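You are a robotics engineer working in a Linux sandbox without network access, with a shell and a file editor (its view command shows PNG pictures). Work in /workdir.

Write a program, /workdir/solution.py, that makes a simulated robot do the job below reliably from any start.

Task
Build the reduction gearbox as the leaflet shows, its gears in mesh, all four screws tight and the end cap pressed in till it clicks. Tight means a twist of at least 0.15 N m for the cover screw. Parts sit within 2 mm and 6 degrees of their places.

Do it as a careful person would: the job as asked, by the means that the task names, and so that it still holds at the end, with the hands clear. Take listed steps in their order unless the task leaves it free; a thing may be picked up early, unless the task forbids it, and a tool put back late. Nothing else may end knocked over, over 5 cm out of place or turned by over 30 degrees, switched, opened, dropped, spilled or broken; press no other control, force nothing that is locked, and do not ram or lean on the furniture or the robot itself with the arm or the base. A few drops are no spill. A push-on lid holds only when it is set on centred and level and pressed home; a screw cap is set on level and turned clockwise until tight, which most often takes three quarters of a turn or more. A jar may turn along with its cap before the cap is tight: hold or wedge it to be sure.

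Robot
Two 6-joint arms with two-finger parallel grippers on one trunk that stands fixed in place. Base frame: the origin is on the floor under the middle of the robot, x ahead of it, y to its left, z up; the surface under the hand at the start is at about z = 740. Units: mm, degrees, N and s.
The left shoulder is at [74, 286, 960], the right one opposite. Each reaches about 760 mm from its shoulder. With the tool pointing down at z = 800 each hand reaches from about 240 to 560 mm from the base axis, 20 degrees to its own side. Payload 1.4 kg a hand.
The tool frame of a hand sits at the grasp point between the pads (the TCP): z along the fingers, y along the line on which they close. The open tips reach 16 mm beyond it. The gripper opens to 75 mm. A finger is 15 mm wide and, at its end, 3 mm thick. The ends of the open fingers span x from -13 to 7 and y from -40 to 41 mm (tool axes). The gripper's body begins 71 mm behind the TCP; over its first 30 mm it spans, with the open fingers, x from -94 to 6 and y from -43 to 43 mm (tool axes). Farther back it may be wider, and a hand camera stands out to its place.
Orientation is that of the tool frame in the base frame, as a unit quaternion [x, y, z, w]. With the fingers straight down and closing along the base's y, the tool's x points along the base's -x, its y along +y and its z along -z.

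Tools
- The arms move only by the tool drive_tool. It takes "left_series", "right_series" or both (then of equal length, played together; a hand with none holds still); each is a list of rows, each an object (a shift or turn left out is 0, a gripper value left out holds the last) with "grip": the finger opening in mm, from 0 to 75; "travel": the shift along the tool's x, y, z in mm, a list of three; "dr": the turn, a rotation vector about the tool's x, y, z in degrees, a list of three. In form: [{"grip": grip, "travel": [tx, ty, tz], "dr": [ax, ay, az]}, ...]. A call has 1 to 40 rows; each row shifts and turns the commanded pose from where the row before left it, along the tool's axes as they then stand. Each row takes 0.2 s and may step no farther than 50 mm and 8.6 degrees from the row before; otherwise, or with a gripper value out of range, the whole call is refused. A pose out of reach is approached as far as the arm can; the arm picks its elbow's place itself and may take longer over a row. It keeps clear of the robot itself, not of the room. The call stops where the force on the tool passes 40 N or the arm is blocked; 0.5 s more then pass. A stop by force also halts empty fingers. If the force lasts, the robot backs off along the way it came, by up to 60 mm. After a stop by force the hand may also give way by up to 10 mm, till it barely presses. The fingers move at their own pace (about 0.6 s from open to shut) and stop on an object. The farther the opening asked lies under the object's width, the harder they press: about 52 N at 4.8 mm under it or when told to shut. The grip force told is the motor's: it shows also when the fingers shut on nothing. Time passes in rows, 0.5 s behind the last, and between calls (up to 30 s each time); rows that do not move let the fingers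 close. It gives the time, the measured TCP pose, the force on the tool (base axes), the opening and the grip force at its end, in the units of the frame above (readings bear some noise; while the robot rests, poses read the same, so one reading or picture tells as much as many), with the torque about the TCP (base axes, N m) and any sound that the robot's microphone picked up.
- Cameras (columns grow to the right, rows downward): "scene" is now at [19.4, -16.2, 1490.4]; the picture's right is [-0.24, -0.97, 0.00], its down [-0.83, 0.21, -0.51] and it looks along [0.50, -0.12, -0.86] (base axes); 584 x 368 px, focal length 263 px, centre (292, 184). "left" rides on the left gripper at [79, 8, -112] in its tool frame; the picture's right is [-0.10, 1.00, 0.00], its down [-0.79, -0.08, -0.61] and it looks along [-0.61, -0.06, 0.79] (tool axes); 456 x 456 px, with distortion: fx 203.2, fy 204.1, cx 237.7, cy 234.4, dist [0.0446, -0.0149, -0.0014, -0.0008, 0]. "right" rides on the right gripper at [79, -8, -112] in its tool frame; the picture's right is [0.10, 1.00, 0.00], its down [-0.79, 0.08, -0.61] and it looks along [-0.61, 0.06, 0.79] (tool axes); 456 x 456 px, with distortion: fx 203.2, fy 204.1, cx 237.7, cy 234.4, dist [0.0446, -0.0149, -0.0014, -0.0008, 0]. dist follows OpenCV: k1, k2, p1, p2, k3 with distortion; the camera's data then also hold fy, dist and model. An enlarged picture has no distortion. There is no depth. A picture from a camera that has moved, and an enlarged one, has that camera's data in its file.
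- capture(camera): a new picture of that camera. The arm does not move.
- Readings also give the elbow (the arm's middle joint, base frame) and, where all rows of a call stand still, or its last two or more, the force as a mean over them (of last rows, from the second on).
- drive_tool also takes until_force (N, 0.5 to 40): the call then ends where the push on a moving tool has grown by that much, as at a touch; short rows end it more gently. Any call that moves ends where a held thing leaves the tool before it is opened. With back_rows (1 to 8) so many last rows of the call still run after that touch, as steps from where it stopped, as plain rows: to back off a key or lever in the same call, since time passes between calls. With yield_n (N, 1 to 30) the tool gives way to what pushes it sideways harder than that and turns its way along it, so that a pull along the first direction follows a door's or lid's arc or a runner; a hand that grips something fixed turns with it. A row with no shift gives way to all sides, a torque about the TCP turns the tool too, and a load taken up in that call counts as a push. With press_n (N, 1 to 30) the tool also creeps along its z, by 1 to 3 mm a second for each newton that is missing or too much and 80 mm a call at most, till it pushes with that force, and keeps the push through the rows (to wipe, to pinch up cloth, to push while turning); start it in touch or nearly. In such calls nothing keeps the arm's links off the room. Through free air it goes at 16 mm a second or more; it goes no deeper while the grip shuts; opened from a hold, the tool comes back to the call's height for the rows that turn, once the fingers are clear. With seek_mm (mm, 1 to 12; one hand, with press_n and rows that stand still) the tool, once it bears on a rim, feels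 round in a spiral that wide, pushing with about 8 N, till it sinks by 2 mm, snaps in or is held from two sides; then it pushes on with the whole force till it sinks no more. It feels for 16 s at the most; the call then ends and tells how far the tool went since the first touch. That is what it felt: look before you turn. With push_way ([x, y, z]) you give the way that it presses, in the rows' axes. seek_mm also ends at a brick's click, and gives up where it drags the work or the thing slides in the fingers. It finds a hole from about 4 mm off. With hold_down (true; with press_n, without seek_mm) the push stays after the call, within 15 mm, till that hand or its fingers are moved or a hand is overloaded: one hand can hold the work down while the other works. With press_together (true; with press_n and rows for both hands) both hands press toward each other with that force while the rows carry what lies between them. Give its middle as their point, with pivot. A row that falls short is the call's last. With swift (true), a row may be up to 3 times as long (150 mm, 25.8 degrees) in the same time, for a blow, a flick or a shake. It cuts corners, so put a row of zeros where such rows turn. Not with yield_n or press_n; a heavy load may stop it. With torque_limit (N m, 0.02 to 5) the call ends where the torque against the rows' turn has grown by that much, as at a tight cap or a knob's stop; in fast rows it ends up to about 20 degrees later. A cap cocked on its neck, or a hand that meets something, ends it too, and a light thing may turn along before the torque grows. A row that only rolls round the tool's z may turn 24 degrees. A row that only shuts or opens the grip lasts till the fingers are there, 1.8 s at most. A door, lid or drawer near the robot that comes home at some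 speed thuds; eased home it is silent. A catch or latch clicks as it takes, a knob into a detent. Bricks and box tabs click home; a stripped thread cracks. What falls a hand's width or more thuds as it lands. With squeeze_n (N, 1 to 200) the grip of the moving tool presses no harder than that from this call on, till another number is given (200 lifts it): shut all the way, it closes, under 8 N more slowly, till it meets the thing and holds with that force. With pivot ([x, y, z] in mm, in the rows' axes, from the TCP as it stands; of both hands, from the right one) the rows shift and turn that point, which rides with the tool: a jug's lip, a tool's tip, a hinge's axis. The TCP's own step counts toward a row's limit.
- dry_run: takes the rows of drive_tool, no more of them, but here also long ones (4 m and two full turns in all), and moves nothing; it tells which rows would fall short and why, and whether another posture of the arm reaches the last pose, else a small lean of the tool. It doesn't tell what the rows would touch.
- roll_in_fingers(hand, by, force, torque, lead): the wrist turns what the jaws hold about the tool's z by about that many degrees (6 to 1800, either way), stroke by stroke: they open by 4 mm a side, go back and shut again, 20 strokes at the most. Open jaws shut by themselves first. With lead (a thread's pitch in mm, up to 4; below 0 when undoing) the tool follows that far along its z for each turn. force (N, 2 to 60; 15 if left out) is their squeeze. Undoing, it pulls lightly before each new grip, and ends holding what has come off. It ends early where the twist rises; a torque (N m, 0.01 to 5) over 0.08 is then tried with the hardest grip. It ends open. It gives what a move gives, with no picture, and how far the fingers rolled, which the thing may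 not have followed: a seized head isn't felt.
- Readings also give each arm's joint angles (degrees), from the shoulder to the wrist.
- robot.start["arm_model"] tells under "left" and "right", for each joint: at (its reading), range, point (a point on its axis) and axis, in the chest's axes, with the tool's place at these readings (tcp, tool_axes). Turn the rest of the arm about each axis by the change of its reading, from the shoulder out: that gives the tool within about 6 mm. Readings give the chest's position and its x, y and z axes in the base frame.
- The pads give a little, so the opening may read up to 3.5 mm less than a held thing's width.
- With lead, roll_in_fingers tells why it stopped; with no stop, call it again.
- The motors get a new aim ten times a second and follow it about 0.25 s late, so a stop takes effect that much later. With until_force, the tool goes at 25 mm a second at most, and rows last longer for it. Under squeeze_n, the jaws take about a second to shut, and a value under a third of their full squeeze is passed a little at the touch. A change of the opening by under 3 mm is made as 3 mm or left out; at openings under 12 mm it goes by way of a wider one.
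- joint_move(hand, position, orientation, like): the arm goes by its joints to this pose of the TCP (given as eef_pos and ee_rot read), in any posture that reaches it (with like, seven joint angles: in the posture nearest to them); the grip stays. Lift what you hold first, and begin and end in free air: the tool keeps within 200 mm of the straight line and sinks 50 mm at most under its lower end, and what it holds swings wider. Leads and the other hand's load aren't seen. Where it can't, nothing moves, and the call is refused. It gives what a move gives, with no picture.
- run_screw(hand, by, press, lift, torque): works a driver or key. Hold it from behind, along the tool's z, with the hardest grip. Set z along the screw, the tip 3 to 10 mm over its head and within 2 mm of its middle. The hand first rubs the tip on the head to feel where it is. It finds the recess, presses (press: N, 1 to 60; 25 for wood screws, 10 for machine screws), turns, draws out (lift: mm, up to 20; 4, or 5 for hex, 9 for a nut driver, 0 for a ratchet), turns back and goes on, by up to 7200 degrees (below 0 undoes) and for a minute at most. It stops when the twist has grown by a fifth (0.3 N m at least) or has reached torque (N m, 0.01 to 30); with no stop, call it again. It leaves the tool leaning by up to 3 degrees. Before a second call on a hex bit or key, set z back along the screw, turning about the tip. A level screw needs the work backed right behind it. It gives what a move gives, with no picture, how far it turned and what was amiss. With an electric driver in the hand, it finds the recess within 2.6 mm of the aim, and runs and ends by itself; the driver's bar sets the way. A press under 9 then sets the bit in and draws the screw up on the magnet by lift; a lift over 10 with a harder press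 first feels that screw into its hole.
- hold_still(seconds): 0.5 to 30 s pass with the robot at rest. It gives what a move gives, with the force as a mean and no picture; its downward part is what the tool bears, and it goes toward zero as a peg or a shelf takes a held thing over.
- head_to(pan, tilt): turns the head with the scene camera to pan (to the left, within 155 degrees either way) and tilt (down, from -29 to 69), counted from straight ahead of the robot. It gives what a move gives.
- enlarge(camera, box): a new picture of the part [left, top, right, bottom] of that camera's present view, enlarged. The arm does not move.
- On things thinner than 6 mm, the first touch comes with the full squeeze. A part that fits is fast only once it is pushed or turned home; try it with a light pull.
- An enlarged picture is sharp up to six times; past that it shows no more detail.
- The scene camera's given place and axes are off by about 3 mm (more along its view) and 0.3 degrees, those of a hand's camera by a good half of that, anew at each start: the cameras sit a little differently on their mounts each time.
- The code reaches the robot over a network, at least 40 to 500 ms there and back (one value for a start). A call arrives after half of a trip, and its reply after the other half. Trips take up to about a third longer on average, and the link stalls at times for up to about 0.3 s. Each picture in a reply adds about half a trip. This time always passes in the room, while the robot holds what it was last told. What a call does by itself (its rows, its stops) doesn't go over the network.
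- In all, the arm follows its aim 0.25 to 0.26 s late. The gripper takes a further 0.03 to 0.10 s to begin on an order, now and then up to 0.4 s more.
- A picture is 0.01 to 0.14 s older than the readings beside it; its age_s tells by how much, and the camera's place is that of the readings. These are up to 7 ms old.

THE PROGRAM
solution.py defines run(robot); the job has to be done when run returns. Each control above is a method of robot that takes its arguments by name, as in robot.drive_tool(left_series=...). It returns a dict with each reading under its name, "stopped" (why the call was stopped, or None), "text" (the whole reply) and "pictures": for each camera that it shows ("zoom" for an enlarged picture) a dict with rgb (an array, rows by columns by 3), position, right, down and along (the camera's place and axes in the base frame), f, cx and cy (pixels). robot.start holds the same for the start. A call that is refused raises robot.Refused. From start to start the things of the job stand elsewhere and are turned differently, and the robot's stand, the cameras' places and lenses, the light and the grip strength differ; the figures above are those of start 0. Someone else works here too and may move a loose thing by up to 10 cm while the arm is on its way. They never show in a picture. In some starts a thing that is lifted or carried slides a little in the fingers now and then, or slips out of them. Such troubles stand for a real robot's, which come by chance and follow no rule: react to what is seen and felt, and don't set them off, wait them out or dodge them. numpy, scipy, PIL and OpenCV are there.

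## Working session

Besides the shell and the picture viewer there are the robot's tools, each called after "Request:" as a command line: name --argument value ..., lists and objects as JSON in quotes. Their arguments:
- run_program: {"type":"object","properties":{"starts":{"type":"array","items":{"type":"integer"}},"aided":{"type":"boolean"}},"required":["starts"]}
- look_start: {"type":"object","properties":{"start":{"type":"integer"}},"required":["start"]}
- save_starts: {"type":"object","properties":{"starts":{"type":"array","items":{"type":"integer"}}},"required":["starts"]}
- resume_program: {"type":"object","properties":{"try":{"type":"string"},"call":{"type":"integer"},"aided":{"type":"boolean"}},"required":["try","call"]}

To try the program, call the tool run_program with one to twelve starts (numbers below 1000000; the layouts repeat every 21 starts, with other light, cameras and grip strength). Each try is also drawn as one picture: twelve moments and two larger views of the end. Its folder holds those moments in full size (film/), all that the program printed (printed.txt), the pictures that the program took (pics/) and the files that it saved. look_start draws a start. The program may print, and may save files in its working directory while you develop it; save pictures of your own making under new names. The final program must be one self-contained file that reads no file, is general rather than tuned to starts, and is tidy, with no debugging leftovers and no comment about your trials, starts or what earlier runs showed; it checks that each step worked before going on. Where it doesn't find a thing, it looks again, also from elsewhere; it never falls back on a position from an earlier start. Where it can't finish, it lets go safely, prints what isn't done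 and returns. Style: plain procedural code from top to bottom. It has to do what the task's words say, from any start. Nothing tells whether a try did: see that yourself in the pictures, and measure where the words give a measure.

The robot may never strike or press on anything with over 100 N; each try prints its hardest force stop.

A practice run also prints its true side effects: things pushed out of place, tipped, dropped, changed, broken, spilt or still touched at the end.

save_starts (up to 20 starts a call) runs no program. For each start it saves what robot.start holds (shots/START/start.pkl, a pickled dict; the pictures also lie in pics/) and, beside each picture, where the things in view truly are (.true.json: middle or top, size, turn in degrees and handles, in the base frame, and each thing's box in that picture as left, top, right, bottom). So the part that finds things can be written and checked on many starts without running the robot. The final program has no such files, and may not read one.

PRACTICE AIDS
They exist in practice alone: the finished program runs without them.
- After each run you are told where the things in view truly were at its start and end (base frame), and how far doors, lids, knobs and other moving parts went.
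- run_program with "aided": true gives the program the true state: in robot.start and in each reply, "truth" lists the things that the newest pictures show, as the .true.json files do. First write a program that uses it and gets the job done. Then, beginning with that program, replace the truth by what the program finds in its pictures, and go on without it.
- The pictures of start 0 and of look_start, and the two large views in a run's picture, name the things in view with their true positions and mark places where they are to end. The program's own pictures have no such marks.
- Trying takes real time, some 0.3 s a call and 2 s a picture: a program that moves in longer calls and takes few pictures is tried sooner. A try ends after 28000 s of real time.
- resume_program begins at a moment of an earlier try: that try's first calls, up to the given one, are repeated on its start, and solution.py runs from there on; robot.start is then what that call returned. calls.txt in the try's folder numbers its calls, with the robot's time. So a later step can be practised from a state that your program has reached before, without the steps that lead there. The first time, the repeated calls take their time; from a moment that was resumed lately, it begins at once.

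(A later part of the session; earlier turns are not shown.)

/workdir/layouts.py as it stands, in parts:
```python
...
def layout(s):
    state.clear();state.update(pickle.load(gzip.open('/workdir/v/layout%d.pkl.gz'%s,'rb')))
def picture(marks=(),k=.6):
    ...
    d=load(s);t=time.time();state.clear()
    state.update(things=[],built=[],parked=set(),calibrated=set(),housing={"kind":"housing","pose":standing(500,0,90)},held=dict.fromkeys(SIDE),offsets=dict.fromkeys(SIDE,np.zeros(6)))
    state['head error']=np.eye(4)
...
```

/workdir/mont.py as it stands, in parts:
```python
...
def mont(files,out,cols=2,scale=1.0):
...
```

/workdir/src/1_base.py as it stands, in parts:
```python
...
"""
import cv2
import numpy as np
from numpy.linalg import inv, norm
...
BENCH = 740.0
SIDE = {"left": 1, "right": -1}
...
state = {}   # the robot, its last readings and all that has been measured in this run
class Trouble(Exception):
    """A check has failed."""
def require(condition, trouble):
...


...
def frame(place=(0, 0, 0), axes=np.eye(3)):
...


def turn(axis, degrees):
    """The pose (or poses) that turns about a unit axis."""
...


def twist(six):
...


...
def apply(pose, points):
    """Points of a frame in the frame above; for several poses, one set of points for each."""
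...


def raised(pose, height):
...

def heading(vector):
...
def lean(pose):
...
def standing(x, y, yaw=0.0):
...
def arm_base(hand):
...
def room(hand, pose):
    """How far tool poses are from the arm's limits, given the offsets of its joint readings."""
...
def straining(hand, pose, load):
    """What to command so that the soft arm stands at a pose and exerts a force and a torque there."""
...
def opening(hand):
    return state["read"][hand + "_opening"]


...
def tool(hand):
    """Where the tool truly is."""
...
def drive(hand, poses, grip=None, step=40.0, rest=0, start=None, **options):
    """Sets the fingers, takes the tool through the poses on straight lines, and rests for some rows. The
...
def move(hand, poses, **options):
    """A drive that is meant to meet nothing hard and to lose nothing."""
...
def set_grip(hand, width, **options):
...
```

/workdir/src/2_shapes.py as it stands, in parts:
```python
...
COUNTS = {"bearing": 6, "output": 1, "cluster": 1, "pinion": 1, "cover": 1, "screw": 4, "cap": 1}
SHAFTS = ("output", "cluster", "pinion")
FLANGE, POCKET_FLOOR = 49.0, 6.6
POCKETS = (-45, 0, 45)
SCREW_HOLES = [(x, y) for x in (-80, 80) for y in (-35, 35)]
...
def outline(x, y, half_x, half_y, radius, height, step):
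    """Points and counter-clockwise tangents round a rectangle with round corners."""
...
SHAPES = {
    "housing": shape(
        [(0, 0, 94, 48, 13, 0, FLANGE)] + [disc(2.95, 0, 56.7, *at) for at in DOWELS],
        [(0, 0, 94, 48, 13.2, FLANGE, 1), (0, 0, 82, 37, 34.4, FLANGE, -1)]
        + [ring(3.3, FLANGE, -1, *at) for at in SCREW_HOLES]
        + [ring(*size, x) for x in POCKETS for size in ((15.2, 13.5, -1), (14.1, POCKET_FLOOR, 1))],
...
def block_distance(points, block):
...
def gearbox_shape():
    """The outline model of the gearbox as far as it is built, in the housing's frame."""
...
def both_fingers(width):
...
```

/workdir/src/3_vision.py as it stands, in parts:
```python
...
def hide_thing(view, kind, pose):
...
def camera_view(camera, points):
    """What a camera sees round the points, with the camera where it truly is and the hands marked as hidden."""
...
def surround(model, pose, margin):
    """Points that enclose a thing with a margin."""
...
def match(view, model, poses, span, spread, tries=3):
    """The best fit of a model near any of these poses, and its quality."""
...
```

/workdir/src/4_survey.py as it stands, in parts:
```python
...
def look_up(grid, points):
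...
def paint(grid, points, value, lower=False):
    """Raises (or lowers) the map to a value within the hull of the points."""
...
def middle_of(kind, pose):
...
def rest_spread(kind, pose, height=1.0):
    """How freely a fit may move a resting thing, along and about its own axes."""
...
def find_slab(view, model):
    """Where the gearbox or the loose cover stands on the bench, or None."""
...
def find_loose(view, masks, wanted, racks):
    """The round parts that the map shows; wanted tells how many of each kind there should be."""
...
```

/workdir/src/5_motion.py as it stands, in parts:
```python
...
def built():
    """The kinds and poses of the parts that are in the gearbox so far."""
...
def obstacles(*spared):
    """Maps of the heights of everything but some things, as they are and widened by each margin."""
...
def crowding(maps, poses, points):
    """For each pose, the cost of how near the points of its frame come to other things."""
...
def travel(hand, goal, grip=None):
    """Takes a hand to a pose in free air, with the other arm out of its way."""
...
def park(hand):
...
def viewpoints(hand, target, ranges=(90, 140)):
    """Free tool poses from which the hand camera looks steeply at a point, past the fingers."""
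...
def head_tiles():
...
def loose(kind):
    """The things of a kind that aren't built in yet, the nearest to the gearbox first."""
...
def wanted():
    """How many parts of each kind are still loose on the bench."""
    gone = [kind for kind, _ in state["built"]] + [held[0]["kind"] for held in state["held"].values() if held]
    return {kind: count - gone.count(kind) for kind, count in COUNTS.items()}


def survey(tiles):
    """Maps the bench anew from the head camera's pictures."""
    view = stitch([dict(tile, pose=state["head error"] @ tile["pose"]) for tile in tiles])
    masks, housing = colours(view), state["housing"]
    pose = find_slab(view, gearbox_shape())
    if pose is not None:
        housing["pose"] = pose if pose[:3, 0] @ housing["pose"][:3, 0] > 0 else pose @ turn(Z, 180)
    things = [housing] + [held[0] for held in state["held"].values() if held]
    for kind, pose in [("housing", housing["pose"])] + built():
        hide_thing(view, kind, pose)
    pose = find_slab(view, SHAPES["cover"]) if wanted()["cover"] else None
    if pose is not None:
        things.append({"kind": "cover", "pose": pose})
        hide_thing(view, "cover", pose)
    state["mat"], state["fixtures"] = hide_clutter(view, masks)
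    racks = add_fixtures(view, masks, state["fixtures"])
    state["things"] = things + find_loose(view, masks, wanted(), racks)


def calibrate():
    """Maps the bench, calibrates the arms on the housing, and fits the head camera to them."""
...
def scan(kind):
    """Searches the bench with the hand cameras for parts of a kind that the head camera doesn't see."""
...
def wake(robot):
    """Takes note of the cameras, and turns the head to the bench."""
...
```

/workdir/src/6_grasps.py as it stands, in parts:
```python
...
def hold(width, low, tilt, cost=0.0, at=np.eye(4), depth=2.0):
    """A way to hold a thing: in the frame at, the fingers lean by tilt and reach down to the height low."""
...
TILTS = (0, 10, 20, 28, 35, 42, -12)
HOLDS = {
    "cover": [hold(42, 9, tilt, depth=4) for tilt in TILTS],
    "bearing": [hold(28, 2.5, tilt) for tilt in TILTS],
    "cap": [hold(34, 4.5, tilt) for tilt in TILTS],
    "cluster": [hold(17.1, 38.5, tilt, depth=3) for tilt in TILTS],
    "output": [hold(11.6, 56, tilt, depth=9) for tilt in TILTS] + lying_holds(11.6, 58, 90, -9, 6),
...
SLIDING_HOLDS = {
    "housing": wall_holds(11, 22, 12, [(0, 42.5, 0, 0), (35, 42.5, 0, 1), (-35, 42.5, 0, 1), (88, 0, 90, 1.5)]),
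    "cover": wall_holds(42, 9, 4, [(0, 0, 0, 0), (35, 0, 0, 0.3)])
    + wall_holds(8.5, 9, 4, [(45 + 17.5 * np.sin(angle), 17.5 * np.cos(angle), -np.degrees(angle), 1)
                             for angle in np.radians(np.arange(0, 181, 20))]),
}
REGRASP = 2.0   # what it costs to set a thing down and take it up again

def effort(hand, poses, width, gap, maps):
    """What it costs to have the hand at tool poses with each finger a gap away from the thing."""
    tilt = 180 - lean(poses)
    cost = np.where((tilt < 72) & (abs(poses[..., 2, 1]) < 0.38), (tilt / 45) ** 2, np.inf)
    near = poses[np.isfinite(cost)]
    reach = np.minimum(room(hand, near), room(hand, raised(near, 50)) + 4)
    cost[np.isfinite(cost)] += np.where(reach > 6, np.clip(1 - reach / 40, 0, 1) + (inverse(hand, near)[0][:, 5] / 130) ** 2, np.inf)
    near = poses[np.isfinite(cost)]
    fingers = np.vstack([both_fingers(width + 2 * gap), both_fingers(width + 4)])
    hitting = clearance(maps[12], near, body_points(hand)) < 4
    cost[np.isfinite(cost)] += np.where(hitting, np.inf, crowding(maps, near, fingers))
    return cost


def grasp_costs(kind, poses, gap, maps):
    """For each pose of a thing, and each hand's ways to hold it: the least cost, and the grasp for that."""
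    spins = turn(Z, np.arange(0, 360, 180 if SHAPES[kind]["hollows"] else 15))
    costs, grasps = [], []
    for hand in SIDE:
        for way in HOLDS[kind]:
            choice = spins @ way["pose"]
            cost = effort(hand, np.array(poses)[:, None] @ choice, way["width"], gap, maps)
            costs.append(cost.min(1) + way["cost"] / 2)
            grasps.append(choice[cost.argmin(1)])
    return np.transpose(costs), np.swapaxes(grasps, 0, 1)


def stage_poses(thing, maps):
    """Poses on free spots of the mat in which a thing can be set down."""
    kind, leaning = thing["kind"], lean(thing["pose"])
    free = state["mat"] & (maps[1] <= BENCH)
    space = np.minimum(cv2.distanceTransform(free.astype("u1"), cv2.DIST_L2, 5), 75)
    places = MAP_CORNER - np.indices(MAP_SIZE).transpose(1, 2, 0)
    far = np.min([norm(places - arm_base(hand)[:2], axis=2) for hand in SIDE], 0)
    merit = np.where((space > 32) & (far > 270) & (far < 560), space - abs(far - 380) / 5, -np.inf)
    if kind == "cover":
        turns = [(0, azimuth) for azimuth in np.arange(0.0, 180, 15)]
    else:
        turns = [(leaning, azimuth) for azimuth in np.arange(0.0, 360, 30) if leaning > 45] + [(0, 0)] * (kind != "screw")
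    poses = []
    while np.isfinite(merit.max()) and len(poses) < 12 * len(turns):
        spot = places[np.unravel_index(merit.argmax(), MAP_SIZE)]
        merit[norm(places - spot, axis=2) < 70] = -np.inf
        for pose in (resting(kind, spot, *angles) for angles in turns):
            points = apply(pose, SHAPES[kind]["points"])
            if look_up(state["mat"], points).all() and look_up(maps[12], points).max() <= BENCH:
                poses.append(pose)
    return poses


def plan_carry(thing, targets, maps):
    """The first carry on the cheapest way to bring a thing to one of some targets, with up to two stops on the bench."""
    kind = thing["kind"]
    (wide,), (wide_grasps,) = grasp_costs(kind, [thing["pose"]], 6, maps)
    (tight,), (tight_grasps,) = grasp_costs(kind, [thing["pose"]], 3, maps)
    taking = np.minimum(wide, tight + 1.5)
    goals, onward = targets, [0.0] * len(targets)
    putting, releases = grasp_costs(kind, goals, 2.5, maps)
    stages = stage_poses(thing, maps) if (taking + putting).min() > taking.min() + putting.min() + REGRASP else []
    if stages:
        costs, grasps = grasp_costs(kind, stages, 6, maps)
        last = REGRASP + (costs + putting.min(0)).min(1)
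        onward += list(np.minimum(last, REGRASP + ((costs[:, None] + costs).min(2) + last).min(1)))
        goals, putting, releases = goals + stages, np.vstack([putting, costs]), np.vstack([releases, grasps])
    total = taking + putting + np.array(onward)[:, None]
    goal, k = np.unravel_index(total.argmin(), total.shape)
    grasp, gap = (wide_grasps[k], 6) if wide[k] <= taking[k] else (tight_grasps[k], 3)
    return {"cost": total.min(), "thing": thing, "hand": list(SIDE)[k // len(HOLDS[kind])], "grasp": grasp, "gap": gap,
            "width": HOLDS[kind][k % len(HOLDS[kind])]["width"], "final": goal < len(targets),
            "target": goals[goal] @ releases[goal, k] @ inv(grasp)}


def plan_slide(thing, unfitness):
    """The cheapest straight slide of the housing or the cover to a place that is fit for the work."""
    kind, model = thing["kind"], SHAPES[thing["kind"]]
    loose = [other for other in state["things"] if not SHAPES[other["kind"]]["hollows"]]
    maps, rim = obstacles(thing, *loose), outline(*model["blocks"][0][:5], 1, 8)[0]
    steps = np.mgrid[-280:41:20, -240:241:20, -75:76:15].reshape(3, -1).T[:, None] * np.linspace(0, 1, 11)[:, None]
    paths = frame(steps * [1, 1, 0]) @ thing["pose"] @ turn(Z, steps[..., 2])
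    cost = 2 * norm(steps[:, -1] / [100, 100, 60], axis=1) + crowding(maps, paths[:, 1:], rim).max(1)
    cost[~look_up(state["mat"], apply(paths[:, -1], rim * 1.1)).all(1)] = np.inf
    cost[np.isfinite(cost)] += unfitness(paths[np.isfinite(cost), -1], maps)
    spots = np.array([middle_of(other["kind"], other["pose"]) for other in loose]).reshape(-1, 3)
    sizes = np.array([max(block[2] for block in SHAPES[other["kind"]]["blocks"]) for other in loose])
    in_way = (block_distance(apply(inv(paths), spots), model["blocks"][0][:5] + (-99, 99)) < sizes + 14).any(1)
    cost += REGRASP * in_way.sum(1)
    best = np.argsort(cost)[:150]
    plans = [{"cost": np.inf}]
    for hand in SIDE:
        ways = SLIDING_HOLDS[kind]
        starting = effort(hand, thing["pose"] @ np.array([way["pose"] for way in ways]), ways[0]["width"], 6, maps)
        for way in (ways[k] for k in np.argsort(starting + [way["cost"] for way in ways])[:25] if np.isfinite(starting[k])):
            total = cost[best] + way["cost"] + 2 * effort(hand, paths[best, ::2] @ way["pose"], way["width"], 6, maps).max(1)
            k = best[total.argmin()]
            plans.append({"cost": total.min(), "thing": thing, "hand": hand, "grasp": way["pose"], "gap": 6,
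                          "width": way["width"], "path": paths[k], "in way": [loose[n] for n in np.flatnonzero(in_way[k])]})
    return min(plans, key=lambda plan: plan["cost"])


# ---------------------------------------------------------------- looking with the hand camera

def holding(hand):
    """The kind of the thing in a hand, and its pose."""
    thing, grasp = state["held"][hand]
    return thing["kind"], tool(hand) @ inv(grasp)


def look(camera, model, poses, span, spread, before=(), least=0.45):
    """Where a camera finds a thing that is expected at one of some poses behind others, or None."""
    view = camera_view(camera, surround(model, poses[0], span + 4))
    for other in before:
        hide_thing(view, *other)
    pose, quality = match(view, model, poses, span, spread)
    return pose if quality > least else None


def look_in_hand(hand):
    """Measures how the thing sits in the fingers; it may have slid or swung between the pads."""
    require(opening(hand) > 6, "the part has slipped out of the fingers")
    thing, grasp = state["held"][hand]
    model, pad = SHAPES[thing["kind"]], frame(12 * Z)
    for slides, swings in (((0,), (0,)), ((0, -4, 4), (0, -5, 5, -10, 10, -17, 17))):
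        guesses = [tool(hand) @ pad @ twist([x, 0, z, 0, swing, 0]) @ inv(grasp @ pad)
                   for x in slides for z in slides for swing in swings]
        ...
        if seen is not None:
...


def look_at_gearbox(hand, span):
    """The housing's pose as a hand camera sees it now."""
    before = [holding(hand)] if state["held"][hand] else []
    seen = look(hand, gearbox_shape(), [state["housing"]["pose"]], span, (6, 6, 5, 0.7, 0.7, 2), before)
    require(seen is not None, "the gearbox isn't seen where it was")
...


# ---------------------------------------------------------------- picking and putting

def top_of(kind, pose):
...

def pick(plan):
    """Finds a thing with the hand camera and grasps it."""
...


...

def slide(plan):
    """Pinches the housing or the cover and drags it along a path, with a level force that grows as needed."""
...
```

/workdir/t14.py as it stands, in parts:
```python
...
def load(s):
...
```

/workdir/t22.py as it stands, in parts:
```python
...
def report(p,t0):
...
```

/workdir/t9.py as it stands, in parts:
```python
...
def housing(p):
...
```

```bash
cd /workdir; python - <<'EOF'
def sub(f,a,b,n=1):
    s=open(f).read(); assert a in s,(f,a); open(f,'w').write(s.replace(a,b,n))
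G='src/6_grasps.py'
sub(G,'''    cost = np.where((tilt < 72) & (abs(poses[..., 2, 1]) < 0.38), (tilt / 45) ** 2, np.inf)
''','''    cost = np.where((tilt < 72) & (abs(poses[..., 2, 1]) < 0.38) & (hand in state["ready"]), (tilt / 45) ** 2, np.inf)
    for failed in state["shunned"]:
        cost += (norm((poses - failed)[..., :2, 3], axis=-1) < 30) * (norm((poses - failed)[..., :3, :3], axis=(-2, -1)) < 0.5)
''')
sub(G,'''def grasp_costs(kind, poses, gap, maps):
    """For each pose of a thing, and each hand's ways to hold it: the least cost, and the grasp for that."""
    spins = turn(Z, np.arange(0, 360, 180 if SHAPES[kind]["hollows"] else 15))
    costs, grasps = [], []
    for hand in SIDE:
        for way in HOLDS[kind]:
''','''def grasp_costs(kind, poses, gap, maps, ways=HOLDS):
    """For each pose of a thing, and each hand's ways to hold it: the least cost, and the grasp for that."""
    spins = turn(Z, np.arange(0, 360, 180 if SHAPES[kind]["hollows"] else 15))
    costs, grasps = [], []
    for hand in SIDE:
        for way in ways[kind]:
''')
sub(G,'''REGRASP = 2.0 ''','''PRESSING_HOLDS = {"bearing": [hold(19, 8, tilt) for tilt in TILTS], "cap": [hold(0, 12, tilt) for tilt in TILTS]}
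REGRASP = 2.0 ''')
sub(G,'''def stage_poses(thing, maps):
    """Poses on free spots of the mat in which a thing can be set down."""''','''def stage_poses(thing, maps):
    """Poses on free spots of the mat in which a thing can be set down: upright, or as it has lain."""''')
sub(G,'''        turns = [(leaning, azimuth) for azimuth in np.arange(0.0, 360, 30) if leaning > 45] + [(0, 0)] * (kind != "screw")
''','''        turns = [(leaning, azimuth) for azimuth in np.arange(0.0, 360, 30) if leaning > 45]
        turns += [(0, 0)] * (kind != "screw" or not turns)
''')
sub(G,'''    stages = stage_poses(thing, maps) if (taking + putting).min() > taking.min() + putting.min() + REGRASP else []
    if stages:
''','''    stages = stage_poses(thing, maps) if (taking + putting).min() > taking.min() + putting.min() + REGRASP else []
    if stages:
''')
s=open(G).read()
a=s.index('def plan_slide('); b=s.index('# ---------------------------------------------------------------- looking with')
s=s[:a]+'''def plan_slide(thing, unfitness):
    """The cheapest straight slide of the housing or the cover to a place that is fit for the work. Parts
    are in its way if it would meet them, or if the housing would end between them and the arms."""
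    kind, slab = thing["kind"], SHAPES[thing["kind"]]["blocks"][0][:5]
    parts = [other for other in state["things"] if not SHAPES[other["kind"]]["hollows"]]
    maps, rim = obstacles(thing, *parts), outline(*slab, 1, 8)[0]
    steps = np.mgrid[-280:41:20, -240:241:20, -75:76:15].reshape(3, -1).T[:, None] * np.linspace(0, 1, 11)[:, None]
    paths = frame(steps * [1, 1, 0]) @ thing["pose"] @ turn(Z, steps[..., 2])
    cost = 2 * norm(steps[:, -1] / [100, 100, 60], axis=1) + crowding(maps, paths[:, 1:], rim).max(1)
    cost[~look_up(state["mat"], apply(paths[:, -1], rim * 1.1)).all(1)] = np.inf
    cost[np.isfinite(cost)] += unfitness(paths[np.isfinite(cost), -1], maps)
    in_way = np.zeros((len(paths), len(parts)), bool)
    for k, part in enumerate(parts):
        spot, size = middle_of(part["kind"], part["pose"]), max(block[2] for block in SHAPES[part["kind"]]["blocks"])
        in_way[:, k] = (block_distance(apply(inv(paths), [spot]), slab + (-99, 99)) < size + 14).any((1, 2))
        back = min(((arm_base(hand) - spot) * [1, 1, 0] for hand in SIDE), key=norm)
        if kind == "housing" and norm(back) > 500:
            lane = spot + np.outer([40, 80, 120], back / norm(back))
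            in_way[:, k] |= (block_distance(apply(inv(paths[:, -1]), lane), slab + (-99, 99)) < 15).any(1)
    cost += REGRASP * in_way.sum(1)
    best = np.argsort(cost)[:150]
    plans = [{"cost": np.inf}]
    for hand in SIDE:
        ways = SLIDING_HOLDS[kind]
        starting = np.array([effort(hand, thing["pose"] @ way["pose"][None], way["width"], 6, maps)[0] + way["cost"] for way in ways])
        for way in (ways[k] for k in np.argsort(starting)[:25] if np.isfinite(starting[k])):
            total = cost[best] + way["cost"] + 2 * effort(hand, paths[best, ::2] @ way["pose"], way["width"], 6, maps).max(1)
            k = best[total.argmin()]
            plans.append({"cost": total.min(), "thing": thing, "hand": hand, "grasp": way["pose"], "gap": 6,
                          "width": way["width"], "path": paths[k], "in way": [parts[n] for n in np.flatnonzero(in_way[k])]})
    return min(plans, key=lambda plan: plan["cost"])


'''+s[b:]
a=s.index('def look(camera'); b=s.index('def look_in_hand')
s=s[:a]+'''def look(camera, model, poses, span, spread, before=(), least=0.45, **scene):
    """Where a camera finds a thing that is expected at one of some poses behind others, or None."""
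    view = dict(camera_view(camera, surround(model, poses[0], span + 4)), **scene)
    for other in before:
        hide_thing(view, *other)
    pose, quality = match(view, model, poses, span, spread)
    return pose if quality > least else None


'''+s[b:]
a=s.index('def pick(plan)'); b=s.index('def slide(plan)')
s=s[:a]+'''def forget(thing):
    state["things"] = [other for other in state["things"] if other is not thing]


def pick(plan):
    """Finds a thing with the hand camera and grasps it."""
    hand, thing, grasp = plan["hand"], plan["thing"], plan["grasp"]
    kind, pose, heights = thing["kind"], thing["pose"], obstacles(thing)[0]
    above = top_of(kind, pose) - apply(pose @ grasp, both_fingers(0))[:, 2].min()
    travel(hand, raised(pose @ grasp, above + 35), grip=plan["width"] + 2 * plan["gap"])
    for span in (24, 6, 4, 4):
        middle = frame(middle_of(kind, pose))
        turns = (0, -15, 15, -30, 30) if span == 24 and lean(pose) > 12 else (0,)
        guesses = [middle @ turn(Z, angle) @ inv(middle) @ pose for angle in turns]
        pose = look(hand, SHAPES[kind], guesses, span, rest_spread(kind, pose, height=4), heights=heights)
        if pose is None and kind != "housing":
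            state["ruled out"].append((kind, thing["pose"][:3, 3]))
            forget(thing)
        require(pose is not None, f"the {kind} isn't where it was")
        goal = raised(pose @ grasp, above + 6)
        if span < 24 and norm((goal - tool(hand))[:2, 3]) < 1.2:
            break
        move(hand, [goal])
    move(hand, [pose @ grasp], step=10)
    set_grip(hand, 0)
    state["held"][hand] = thing, inv(pose) @ tool(hand)
    if abs(opening(hand) - plan["width"] + 1) > 3:
        let_go(hand, plan["gap"], above + 20)
        raise Trouble(f"the fingers have missed the {kind}")


def let_go(hand, gap, rise):
    """Opens the fingers by a gap on each side and lifts the hand away."""
    state["held"][hand][0]["pose"], state["held"][hand] = holding(hand)[1], None
    set_grip(hand, opening(hand) + 1.2 + 2 * gap)
    move(hand, [raised(tool(hand), rise)], step=15)


def set_down(hand, target):
    """Sets the held thing down on the bench."""
    travel(hand, raised(target @ state["held"][hand][1], 14))
    with suppress(Trouble):
        look_in_hand(hand)
    thing, grasp = state["held"][hand]
    move(hand, [raised(target @ grasp, 5)], step=8)
    move(hand, [raised(target @ grasp, -1.5)], step=3)
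    let_go(hand, 5, top_of(thing["kind"], target) - BENCH + 10)
    thing["pose"] = target


def put_away(hand):
    """Sets the held thing down on the nearest free spot that suits the way it is held."""
    thing, grasp = state["held"][hand]
    maps = obstacles(thing)
    spins = turn(Z, np.arange(0, 360, 360 if SHAPES[thing["kind"]]["hollows"] else 15))
    poses = (np.array(stage_poses(thing, maps)).reshape(-1, 1, 4, 4) @ spins).reshape(-1, 4, 4)
    cost = effort(hand, poses @ grasp, opening(hand), 6, maps) + norm((poses - tool(hand))[:, :2, 3], axis=1) / 200
    set_down(hand, poses[cost.argmin()] if np.isfinite(cost).any() else thing["pose"])


def fetch(things, targets):
    """Takes up one of some things so that the hand can bring it to one of the targets. Where no one
    grasp will do, it sets the thing down on the way and takes it up anew. Gives the last plan."""
    for _ in range(4):
        plans = []
        for thing in things:
            plans.append(plan_carry(thing, targets, obstacles(thing)))
            if plans[-1]["cost"] < 3:
                break
        plan = min(plans, key=lambda plan: plan["cost"])
        require(np.isfinite(plan["cost"]), f"the {things[0]['kind']} can't be grasped where it lies")
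        pick(plan)
        if plan["final"]:
            return plan
        set_down(plan["hand"], plan["target"])
        things = [plan["thing"]]
    raise Trouble(f"the {things[0]['kind']} can't be brought to its place")


'''+s[b:]
s=s.replace("# ---------------------------------------------------------------- picking and putting","# ---------------------------------------------------------------- moving things on the bench")
s+='''

def relocate(thing, unfitness):
    """Slides the housing or the cover to a better place if that pays, after clearing its way. Tells whether it did."""
    for _ in range(10):
        present = unfitness(thing["pose"][None], obstacles(thing))[0]
        plan = plan_slide(thing, unfitness) if present > 4 else {"cost": np.inf}
        if plan["cost"] + 1 >= present:
            break
        if not plan["in way"]:
            slide(plan)
            return True
        part, maps = plan["in way"][0], obstacles(*plan["in way"][:1])
        for heights in maps.values():
            paint(heights, apply(plan["path"], outline(0, 0, 115, 70, 30, 0, 20)[0]).reshape(-1, 3), BENCH + 60)
        targets = stage_poses(part, maps)
        require(targets, f"there is no room to move the {part['kind']} aside")
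        carry = fetch([part], targets)
        set_down(carry["hand"], carry["target"])
    return False
'''
open(G,'w').write(s)
sub('src/1_base.py','import cv2\n','from contextlib import suppress\n\nimport cv2\n')
EOF
cat > src/7_steps.py <<'EOF'


# ---------------------------------------------------------------- building parts in

PITCH, THREAD = 1.25, 8.1   # of the screws, and how far they go into the housing
TIGHT = 0.25                # the twist that ends their turning, in N m
CLEAR = BENCH + 92          # fingertips are clear of the gearbox at this height
SLAB = (6, 6, 1.5, 0.3, 0.3, 2)

# How far over its seat a part is held last, lined up first and last, and sunk.
DESCENTS = {"floor bearing": (5, (62, 10), (4,)), "shaft": (0, (62, 16), (8, 3, -1)), "cover": (0, (50, 12), (4, -1)),
            "end bearing": (11, (48, 37), (27, 17, 9)), "middle bearing": (11, (40, 16), (9,)),
            "screw": (THREAD, (34, 19), (12, 8)), "cap": (3, (35, 9), (4, 1.5))}
# What to try in turn where a part is stopped: shifts along and across the fingers, and a turn for gear teeth.
NUDGES = [(0, 0, 0), (0, 0, 9), (1.3, 0, -9), (-1.3, 0, 17), (0, 1.3, 4), (0, -1.3, -4), (2.4, 0, 13), (-2.4, 0, -13)]
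# How far off in height and lean a part may seem to be when it is home.
HOME = {"bearing": (1.8, 4), "cover": (3, 2), "screw": (2.2, 5), "cap": (2, 4), **dict.fromkeys(SHAFTS, (3.5, 5))}


def sight(hand, seat):
    """The pose of a seat as the hand finds it now. The held cover hides the housing from the hand
    camera, so for the cover the head camera tells how the two lie to each other."""
    kind, pose = holding(hand)
    if kind != "cover":
        return look_at_gearbox(hand, 8) @ seat
    seen = look("scene", SHAPES["cover"], [pose], 12, SLAB)
    require(seen is not None, "the cover isn't seen over the housing")
    return pose @ inv(seen) @ state["housing"]["pose"] @ seat


def align(hand, seat, height, tolerance):
    """Brings the held thing to a height over its seat in the gearbox. Gives the seat's pose as seen."""
    for count in range(5):
        seen = sight(hand, seat)
        miss = (raised(seen, height) - holding(hand)[1])[:3, 3]
        if count == 4 or norm(miss[:2]) < tolerance and abs(miss[2]) < 3:
            return seen
        move(hand, [raised(seen, height) @ state["held"][hand][1]], step=12)


def sink(hand, seen, heights):
    """Lowers the held thing toward its seat through some heights. Tells whether nothing stopped it."""
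    for height in heights:
        move(hand, [raised(seen, height) @ state["held"][hand][1]], step=3)
        if norm((holding(hand)[1] - raised(seen, height))[:3, 3] * [0.6, 0.6, 1]) > 2.5:
            return False
    return True


def insert(hand, seat, descent):
    """Carries the held part to the gearbox, lowers it into a seat and lets it go."""
    _, (first, last), heights = descent
    kind = holding(hand)[0]
    travel(hand, raised(state["housing"]["pose"] @ seat @ state["held"][hand][1], first))
    look_in_hand(hand)
    if kind != "cover":
        look_at_gearbox(hand, 20)
    align(hand, seat, first, 2.5)
    for along, across, angle in NUDGES:
        side = tool(hand)[:3, 1] * [1, 1, 0]
        shift = frame((along * np.cross(side, Z) + across * side) @ state["housing"]["pose"][:3, :3])
        seen = align(hand, shift @ seat @ turn(Z, angle * (kind in SHAFTS)), last, 0.7)
        if sink(hand, seen, heights):
            return let_go(hand, 2.5 if kind == "bearing" else 4, max(CLEAR - apply(tool(hand), 16 * Z)[2], 25))
        move(hand, [raised(seen, last + 1) @ state["held"][hand][1]], step=6)
        look_in_hand(hand)
    raise Trouble(f"the {kind} doesn't go in")


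def offset(thing, seat):
    """How a part lies to a seat: aside, above and leaning."""
    pose = inv(state["housing"]["pose"] @ seat) @ thing["pose"]
    return norm(pose[:2, 3]), pose[2, 3], lean(pose)


def inspect(hand, thing):
    """Measures how a part lies in the gearbox. Gives its pose as the hand finds it."""
    kind, expected = thing["kind"], inv(state["housing"]["pose"]) @ thing["pose"]
    if kind == "cover":
        gearbox, spread = state["housing"]["pose"], (6, 6, 5, 4, 4, 2)
    else:
        gearbox, spread = look_at_gearbox(hand, 10, (kind, thing["pose"])), (2, 2, 4, 5, 5, 0.01)
    guesses = [gearbox @ raised(expected, rise) for rise in (0, -4, -9)]
    seen = look(hand, SHAPES[kind], guesses, 7, spread, heights=obstacles(thing)[0])
    if seen is None:
        forget(thing)
    require(seen is not None, f"the {kind} isn't seen in its seat")
    thing["pose"] = state["housing"]["pose"] @ inv(gearbox) @ seen
    return seen


def press(thing, seat, forces):
    """Presses a bearing or the cap home with the fingertips, harder each time till it clicks."""
    kind, pose = thing["kind"], state["housing"]["pose"] @ seat
    (costs,), (grasps,) = grasp_costs(kind, [raised(pose, 7)], 0, obstacles(thing), PRESSING_HOLDS)
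    costs += np.repeat([0.5 * (hand in state["parked"]) for hand in SIDE], len(TILTS))
    require(np.isfinite(costs.min()), f"the {kind} can't be reached for pressing")
    hand, grasp = list(SIDE)[costs.argmin() // len(TILTS)], seat @ grasps[costs.argmin()]
    clear = max(CLEAR - apply(state["housing"]["pose"] @ grasp, 16 * Z)[2], 25)
    travel(hand, raised(state["housing"]["pose"] @ grasp, clear), grip=PRESSING_HOLDS[kind][0]["width"])
    for height in (clear, 12, 7):
        aim = look_at_gearbox(hand, 20 if height == clear else 8, (kind, thing["pose"])) @ grasp
        command = raised(aim, height)
        move(hand, [command], step=12)
    for force in forces:
        command, start = straining(hand, aim, np.r_[-force * Z, 0, 0, 0]), command
        heard = state["heard"]
        if drive(hand, [command], step=4, rest=2, start=start)["stopped"]:
            command = None
        if command is None or state["heard"] != heard:
            break
    move(hand, [raised(aim, clear)], step=12, start=command)
    set_grip(hand, 45)
    thing["pose"] = raised(pose, 2)
    inspect(hand, thing)


def plan_strokes(foot, maps):
    """The hand, its grasp and the run of angles that turn a screw best."""
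    plans = []
    for hand in SIDE:
        angles = heading(foot - arm_base(hand)) + np.arange(120, -121, -10)
        for tilt in (15, 22, 28, 35):
            grasp = frame(-2 * X) @ hold(13, 18, tilt)["pose"]
            poses = frame(foot) @ turn(Z, angles) @ grasp
            fine = np.isfinite(effort(hand, poses, 13, 5, maps)) & (room(hand, poses) > 14)
            stroke = max((run[good] for run, good in zip(*(np.split(each, np.flatnonzero(~fine)) for each in (angles, fine)))), key=len)
            plans.append((len(stroke) - tilt / 5 - (hand in state["parked"]), hand, grasp, stroke))
    return max(plans, key=lambda plan: plan[0])[1:]


def tighten(thing, seat):
    """Turns a screw by its head, stroke by stroke, till two strokes running end at the tightening twist."""
    hand, grasp, angles = plan_strokes(apply(state["housing"]["pose"], seat[:3, 3]), obstacles(thing))
    require(len(angles) > 6, "the screw can't be reached for turning")

    def at(angle, sunk=0.0):
        return frame(np.r_[foot[:2], max(foot[2] - sunk, bottom)]) @ turn(Z, angle) @ grasp

    def arc(first, last):
        return np.linspace(first, last, int(abs(last - first) / 22) + 2)[1:]

    foot, bottom = thing["pose"][:3, 3], -np.inf
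    travel(hand, raised(at(angles[len(angles) // 2]), 28), grip=23)
    foot = inspect(hand, thing)[:3, 3]
    bottom, heights = foot[2] - offset(thing, seat)[1], obstacles(thing)[0]
    move(hand, [raised(at(angle), 14) for angle in arc(angles[len(angles) // 2], angles[0])], swift=True)
    move(hand, [raised(at(angles[0]), 9)])
    turned = stops = strokes = 0
    while stops < 2 and turned < (THREAD / PITCH + 2.5) * 360 and strokes < 60:
        seen = look(hand, SHAPES["screw"], [frame(foot)], 5, (2, 2, 0.3, 0.3, 0.3, 0.01), heights=heights)
        require(seen is not None, "the screw isn't seen in its hole")
        foot, strokes = seen[:3, 3], strokes + 1
        for _ in range(2):
            if norm((at(angles[0]) - tool(hand))[:3, 3]) > 1.1:
                move(hand, [at(angles[0])], step=8)
        poses = [at(angle, (angles[0] - angle) / 360 * PITCH) for angle in arc(angles[0], angles[-1])]
        stopped = drive(hand, poses, grip=0, start=at(angles[0]), swift=not stops, torque_limit=TIGHT)["stopped"]
        swept = (angles[0] - heading((tool(hand) @ inv(grasp))[:3, 0]) + 20) % 360 - 20
        if opening(hand) > 6:
            turned, stops = turned + swept, stops + 1 if "torque" in str(stopped) else 0
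            foot = foot - Z * swept / 360 * PITCH
        move(hand, [at(angle) for angle in arc(angles[0] - swept, angles[0])], grip=23, swift=True,
             start=None if stopped else poses[-1])
    move(hand, [raised(at(angle), 28) for angle in np.r_[angles[0], arc(angles[0], angles[len(angles) // 2])]], swift=True)
    thing["pose"] = state["housing"]["pose"] @ seat
    inspect(hand, thing)
    require(stops == 2, "the screw doesn't get tight")


# ---------------------------------------------------------------- the steps

def awkwardness(poses, maps):
    """How ill places of the housing suit the work of the two arms."""
    points = apply(poses, [(x, 0, 0) for x in POCKETS] + [(x, y, 0) for x, y in SCREW_HOLES])
    far = np.array([norm((points - arm_base(hand))[..., :2], axis=-1) for hand in SIDE])
    pockets, screws = np.maximum(far[..., :3] - 505, 0) / 60, np.maximum(far[..., 3:].min(0) - 490, 0) / 30
    return (pockets ** 2).sum((0, 2)) + (screws ** 2).sum(1)


def lifting_cost(poses, maps):
    """What it costs to take the cover from places on the bench to the housing."""
    seats = state["housing"]["pose"] @ frame(FLANGE * Z) @ turn(Z, np.array([0, 180]))
    putting = grasp_costs("cover", seats, 2.5, maps)[0].min(0)
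    return (2 * grasp_costs("cover", poses, 6, maps)[0] + putting - putting.min()).min(1)


def prepare():
    """Calibrates the arms, and slides the housing to where both can work on it."""
    calibrate()
    for _ in range(3):
        if relocate(state["housing"], awkwardness):
            calibrate()


def install(kind, seats, descent):
    """Builds a part in at one of some seats, from wherever it lies now, and checks that it is home."""
    seats = [seat for seat in seats if not any(other in SHAFTS and kind in SHAFTS and np.allclose(seat[:2, 3], taken[:2, 3])
                                               for other, taken in state["built"])]
    if not loose(kind) or state["unsure"] and len(loose(kind)) < wanted()[kind]:
        scan(kind)
    require(loose(kind), f"no {kind} is found")
    thing = loose(kind)[0]
    seat = min(seats, key=lambda seat: offset(thing, seat)[0])
    if not np.all(np.abs(offset(thing, seat)) < ((3, 11, 15) if kind in ("bearing", "screw", "cap") else (4, *HOME[kind]))):
        if kind == "cover":
            while relocate(thing, lifting_cost):
                survey(head_tiles())
                require(loose(kind), "the cover isn't found")
                thing = loose(kind)[0]
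            find_housing()
        rise = descent[0]
        plan = fetch(loose(kind), [state["housing"]["pose"] @ raised(seat, rise) for seat in seats])
        thing, seat = plan["thing"], raised(inv(state["housing"]["pose"]) @ plan["target"], -rise)
        insert(plan["hand"], seat, descent)
        inspect(plan["hand"], thing)
        require(np.all(np.abs(offset(thing, seat)) < (5 if kind == "cover" else 3, 11, 15)), f"the {kind} has missed its seat")
    if kind == "screw":
        tighten(thing, seat)
    elif kind == "cap":
        press(thing, seat, (10, 18, 26))
    elif kind == "bearing" and (seat[2, 3] > FLANGE or not np.all(np.abs(offset(thing, seat)[1:]) < HOME[kind])):
        press(thing, seat, (7,))
    require(np.all(np.abs(offset(thing, seat)[1:]) < HOME[kind]), f"the {kind} isn't home")
    forget(thing)
    state["built"].append((kind, seat))


def find_housing():
    """Measures the open gearbox with the head camera."""
    for hand in SIDE:
        park(hand)
    seen = look("scene", gearbox_shape(), [state["housing"]["pose"]], 15, SLAB)
    require(seen is not None, "the gearbox isn't seen where it was")
    state["housing"]["pose"] = standing(*apply(seen, Z * FLANGE)[:2], heading(seen[:3, 0]))


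def free_hands():
    """Puts down what a hand still holds."""
    for hand in SIDE:
        if state["held"][hand] and opening(hand) > 5:
            with suppress(Trouble):
                put_away(hand)
        if state["held"][hand]:
            forget(state["held"][hand][0])
            state["held"][hand] = None
            set_grip(hand, opening(hand) + 10)


def persist(step, *arguments):
    """Does a step; after a trouble it frees the hands, looks at the bench again and starts over.
    Gives the last trouble if the step still fails."""
    state["unsure"], state["shunned"] = False, []
    for attempt in range(6):
        try:
            if attempt and step is not prepare:
                survey(head_tiles())
            return step(*arguments)
        except Trouble as trouble:
            last = trouble
            state["shunned"] += [tool(hand) for hand in SIDE if hand not in state["parked"]]
            state["unsure"] = True
            free_hands()
    return last
EOF
cat > src/9_run.py <<'EOF'


def run(robot):
    def seats(height, *places):
        return [frame([x, y, height]) for x, y in places]

    ends = (POCKETS[0], 0), (POCKETS[2], 0)
    steps = [("housing", prepare)]
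    steps += [("floor bearing", install, "bearing", seats(POCKET_FLOOR, (x, 0)), DESCENTS["floor bearing"]) for x in POCKETS]
    steps += [("output shaft", install, "output", seats(POCKET_FLOOR, *ends), DESCENTS["shaft"]),
              ("cluster gear", install, "cluster", seats(POCKET_FLOOR, (0, 0)), DESCENTS["shaft"]),
              ("input pinion", install, "pinion", seats(POCKET_FLOOR, *ends), DESCENTS["shaft"]),
              ("cover", install, "cover", seats(FLANGE, (0, 0)), DESCENTS["cover"])]
    steps += [("cover bearing", install, "bearing", seats(FLANGE + 6, (x, 0)), DESCENTS["end bearing" if x else "middle bearing"])
              for x in POCKETS]
    steps += [("screw", install, "screw", seats(FLANGE - THREAD, hole), DESCENTS["screw"]) for hole in SCREW_HOLES]
    steps += [("end cap", install, "cap", seats(FLANGE + 14, (0, 0)), DESCENTS["cap"])]

    wake(robot)
    while steps:
        trouble = persist(*steps[0][1:])
        if trouble:
            print(f"Stopped because {trouble}. Not done: {', '.join(step[0] for step in steps)}.")
            break
        del steps[0]
    for hand in SIDE:
        with suppress(Trouble):
            park(hand)
EOF
python - <<'EOF'
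def sub(f,a,b,n=1):
    s=open(f).read(); assert a in s,(f,a); open(f,'w').write(s.replace(a,b,n))
sub('/workdir/src/6_grasps.py','''def look_at_gearbox(hand, span):
    """The housing's pose as a hand camera sees it now."""
    before = [holding(hand)] if state["held"][hand] else []
''','''def look_at_gearbox(hand, span, *before):
    """The housing's pose as a hand camera sees it now, past some things and what the hand holds."""
    before += (holding(hand),) if state["held"][hand] else ()
''')
sub('/workdir/src/5_motion.py','''    things = [housing] + [held[0] for held in state["held"].values() if held]
    for kind, pose in [("housing", housing["pose"])] + built():
        hide_thing(view, kind, pose)
    pose = find_slab(view, SHAPES["cover"]) if wanted()["cover"] else None
''','''    things = [thing for thing in state["things"] if thing is not housing and on_gearbox(thing)] + [housing]
    for kind, pose in [(thing["kind"], thing["pose"]) for thing in things] + built():
        hide_thing(view, kind, pose)
    missing = {kind: count - [thing["kind"] for thing in things].count(kind) for kind, count in wanted().items()}
    pose = find_slab(view, SHAPES["cover"]) if missing["cover"] else None
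''')
sub('/workdir/src/5_motion.py','''find_loose(view, masks, wanted(), racks)''','''find_loose(view, masks, missing, racks)''')
sub('/workdir/src/5_motion.py','''    """How many parts of each kind are still loose on the bench."""
    gone = [kind for kind, _ in state["built"]] + [held[0]["kind"] for held in state["held"].values() if held]
    return {kind: count - gone.count(kind) for kind, count in COUNTS.items()}
''','''    """How many parts of each kind are still to be built in."""
    return {kind: count - [other for other, _ in state["built"]].count(kind) for kind, count in COUNTS.items()}


def on_gearbox(thing):
    place = apply(inv(state["housing"]["pose"]), thing["pose"][:3, 3])
    return place[2] > 4 and abs(place[0]) < 94 and abs(place[1]) < 48
''')
sub('/workdir/src/5_motion.py','''    """Maps the bench anew from the head camera's pictures."""''','''    """Maps the bench anew from the head camera's pictures. Parts known to lie on the gearbox are kept."""''')
sub('/workdir/src/5_motion.py','''    pose = find_slab(view, gearbox_shape())
''','''    covered = any(thing["kind"] == "cover" and on_gearbox(thing) for thing in state["things"])
    pose = None if covered else find_slab(view, gearbox_shape())
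''')
s=open('/workdir/layouts.py').read()
s=s.replace("state.update(things=[],built=[],parked=set(),calibrated=set(),","state['ruled out']=[];state.update(things=[],built=[],parked=set(),ready=set(SIDE),shunned=[],").replace("state.clear();state.update(pickle.load(gzip.open('/workdir/v/layout%d.pkl.gz'%s,'rb')))","state.clear();state.update(pickle.load(gzip.open('/workdir/v/layout%d.pkl.gz'%s,'rb')));state.update(ready=set(SIDE),shunned=[])")
open('/workdir/layouts.py','w').write(s)
EOF
cat > t24.py <<'EOF'
from layouts import *
from t22 import report
ims=[]
for s in (map(int,sys.argv[1:]) if len(sys.argv)>1 else range(20)):
    layout(s);H=state['housing'];now=awkwardness(H['pose'][None],None)[0];print(s,'now %.1f'%now,'views',[len(viewpoints(h,apply(H['pose'],Z*FLANGE))) if not state.update(read={h+'_opening':75}) else 0 for h in SIDE],end='');t0=time.time();m=[]
    if now>4:
        state['ready']={h for h in SIDE if not state.update(read={h+'_opening':75}) and len(viewpoints(h,apply(H['pose'],Z*FLANGE)))>=4}
        p=plan_slide(H,awkwardness);m=report(p,t0)
        if m: print('      then %.1f'%awkwardness(p['path'][-1:],None)[0],p['path'][-1][:2,3].round())
    else: print()
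    im=picture(m,.42);cv2.putText(im,str(s),(5,20),0,.7,(255,255,255),2);ims.append(im)
mont(ims,'v/a.png',3,1)
EOF
python t24.py
```

```text
0 now 3.6 views [24, 47]
1 now 20.9 views [36, 16]   left 3.2 move [-100.   20.] yaw -30 w 11 at [ 1. 42.] tilt 10 [] 5.9s
      then 0.7 [407. 102.]
2 now 4.3 views [28, 26]   right 3.9 move [-60.   0.] yaw 0 w 11 at [ 1. 42.] tilt 20 ['bearing'] 6.5s
      then 0.0 [439.   4.]
3 now 4.5 views [21, 47]   right 3.9 move [-40.  20.] yaw 15 w 11 at [-0. 42.] tilt 0 ['bearing'] 5.4s
      then 0.5 [424. -54.]
4 now 23.2 views [6, 49]   right 10.2 move [-100.   40.] yaw -45 w 11 at [-0. 42.] tilt 0 ['screw', 'screw'] 3.4s
      then 3.4 [ 403. -151.]
5 now 209.2 views [0, 6]   right 17.0 move [-220.  -20.] yaw -45 w 11 at [88.  0.] tilt 42 ['cap', 'screw'] 1.8s
      then 4.3 [462. -85.]
6 now 37.3 views [4, 39]   right 7.0 move [-120.   80.] yaw -15 w 11 at [ 1. 42.] tilt 10 ['cap'] 3.0s
      then 1.6 [ 408. -118.]
7 now 13.0 views [8, 51]   right 4.6 move [-20. 100.] yaw 30 w 11 at [-0. 42.] tilt 0 [] 3.4s
      then 1.7 [466. -52.]
8 now 4.3 views [47, 34]   left 1.1 move [-40. -20.] yaw -15 w 11 at [-1. 42.] tilt 10 [] 4.2s
      then 0.0 [402.   8.]
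9 now 30.0 views [8, 28]   right 9.3 move [-80.  40.] yaw 30 w 11 at [ 1. 42.] tilt 10 ['pinion', 'screw'] 3.3s
      then 2.3 [465. -48.]
10 now 11.5 views [26, 30]   left 2.5 move [-40.   0.] yaw -30 w 11 at [-1. 42.] tilt 20 [] 4.2s
      then 0.6 [452. -13.]
11 now 16.6 views [6, 58]   right 7.2 move [-40.  80.] yaw -30 w 11 at [-0. 42.] tilt 0 ['cluster'] 3.3s
      then 2.7 [ 434. -112.]
12 now 31.0 views [1, 59]   right 7.5 move [-80. 160.] yaw 30 w 11 at [ 0. 42.] tilt 0 ['cap'] 3.1s
      then 0.9 [ 351. -128.]
13 now 46.5 views [8, 16]   right 9.2 move [-120.   20.] yaw -0 w 11 at [-88.  -1.] tilt 28 ['bearing', 'cap'] 2.9s
      then 0.5 [458. -24.]
14 now 0.4 views [60, 34]
15 now 15.5 views [16, 47]   right 3.3 move [-80.  60.] yaw 45 w 11 at [ 1. 42.] tilt 10 [] 3.1s
      then 0.4 [411. -73.]
16 now 66.0 views [16, 7]   right 8.7 move [-140.  -20.] yaw 15 w 11 at [-0. 42.] tilt 42 ['bearing'] 2.5s
      then 0.6 [452.  23.]
17 now 26.1 views [6, 42]   right 9.9 move [-80.  80.] yaw -0 w 11 at [-0. 42.] tilt 0 ['bearing', 'output'] 3.1s
      then 3.1 [ 444. -104.]
18 now 0.0 views [47, 60]
19 now 24.8 views [6, 34]   right 7.0 move [-120.  100.] yaw 45 w 11 at [-0. 42.] tilt 0 ['bearing'] 3.2s
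      then 0.4 [417. -39.]
```

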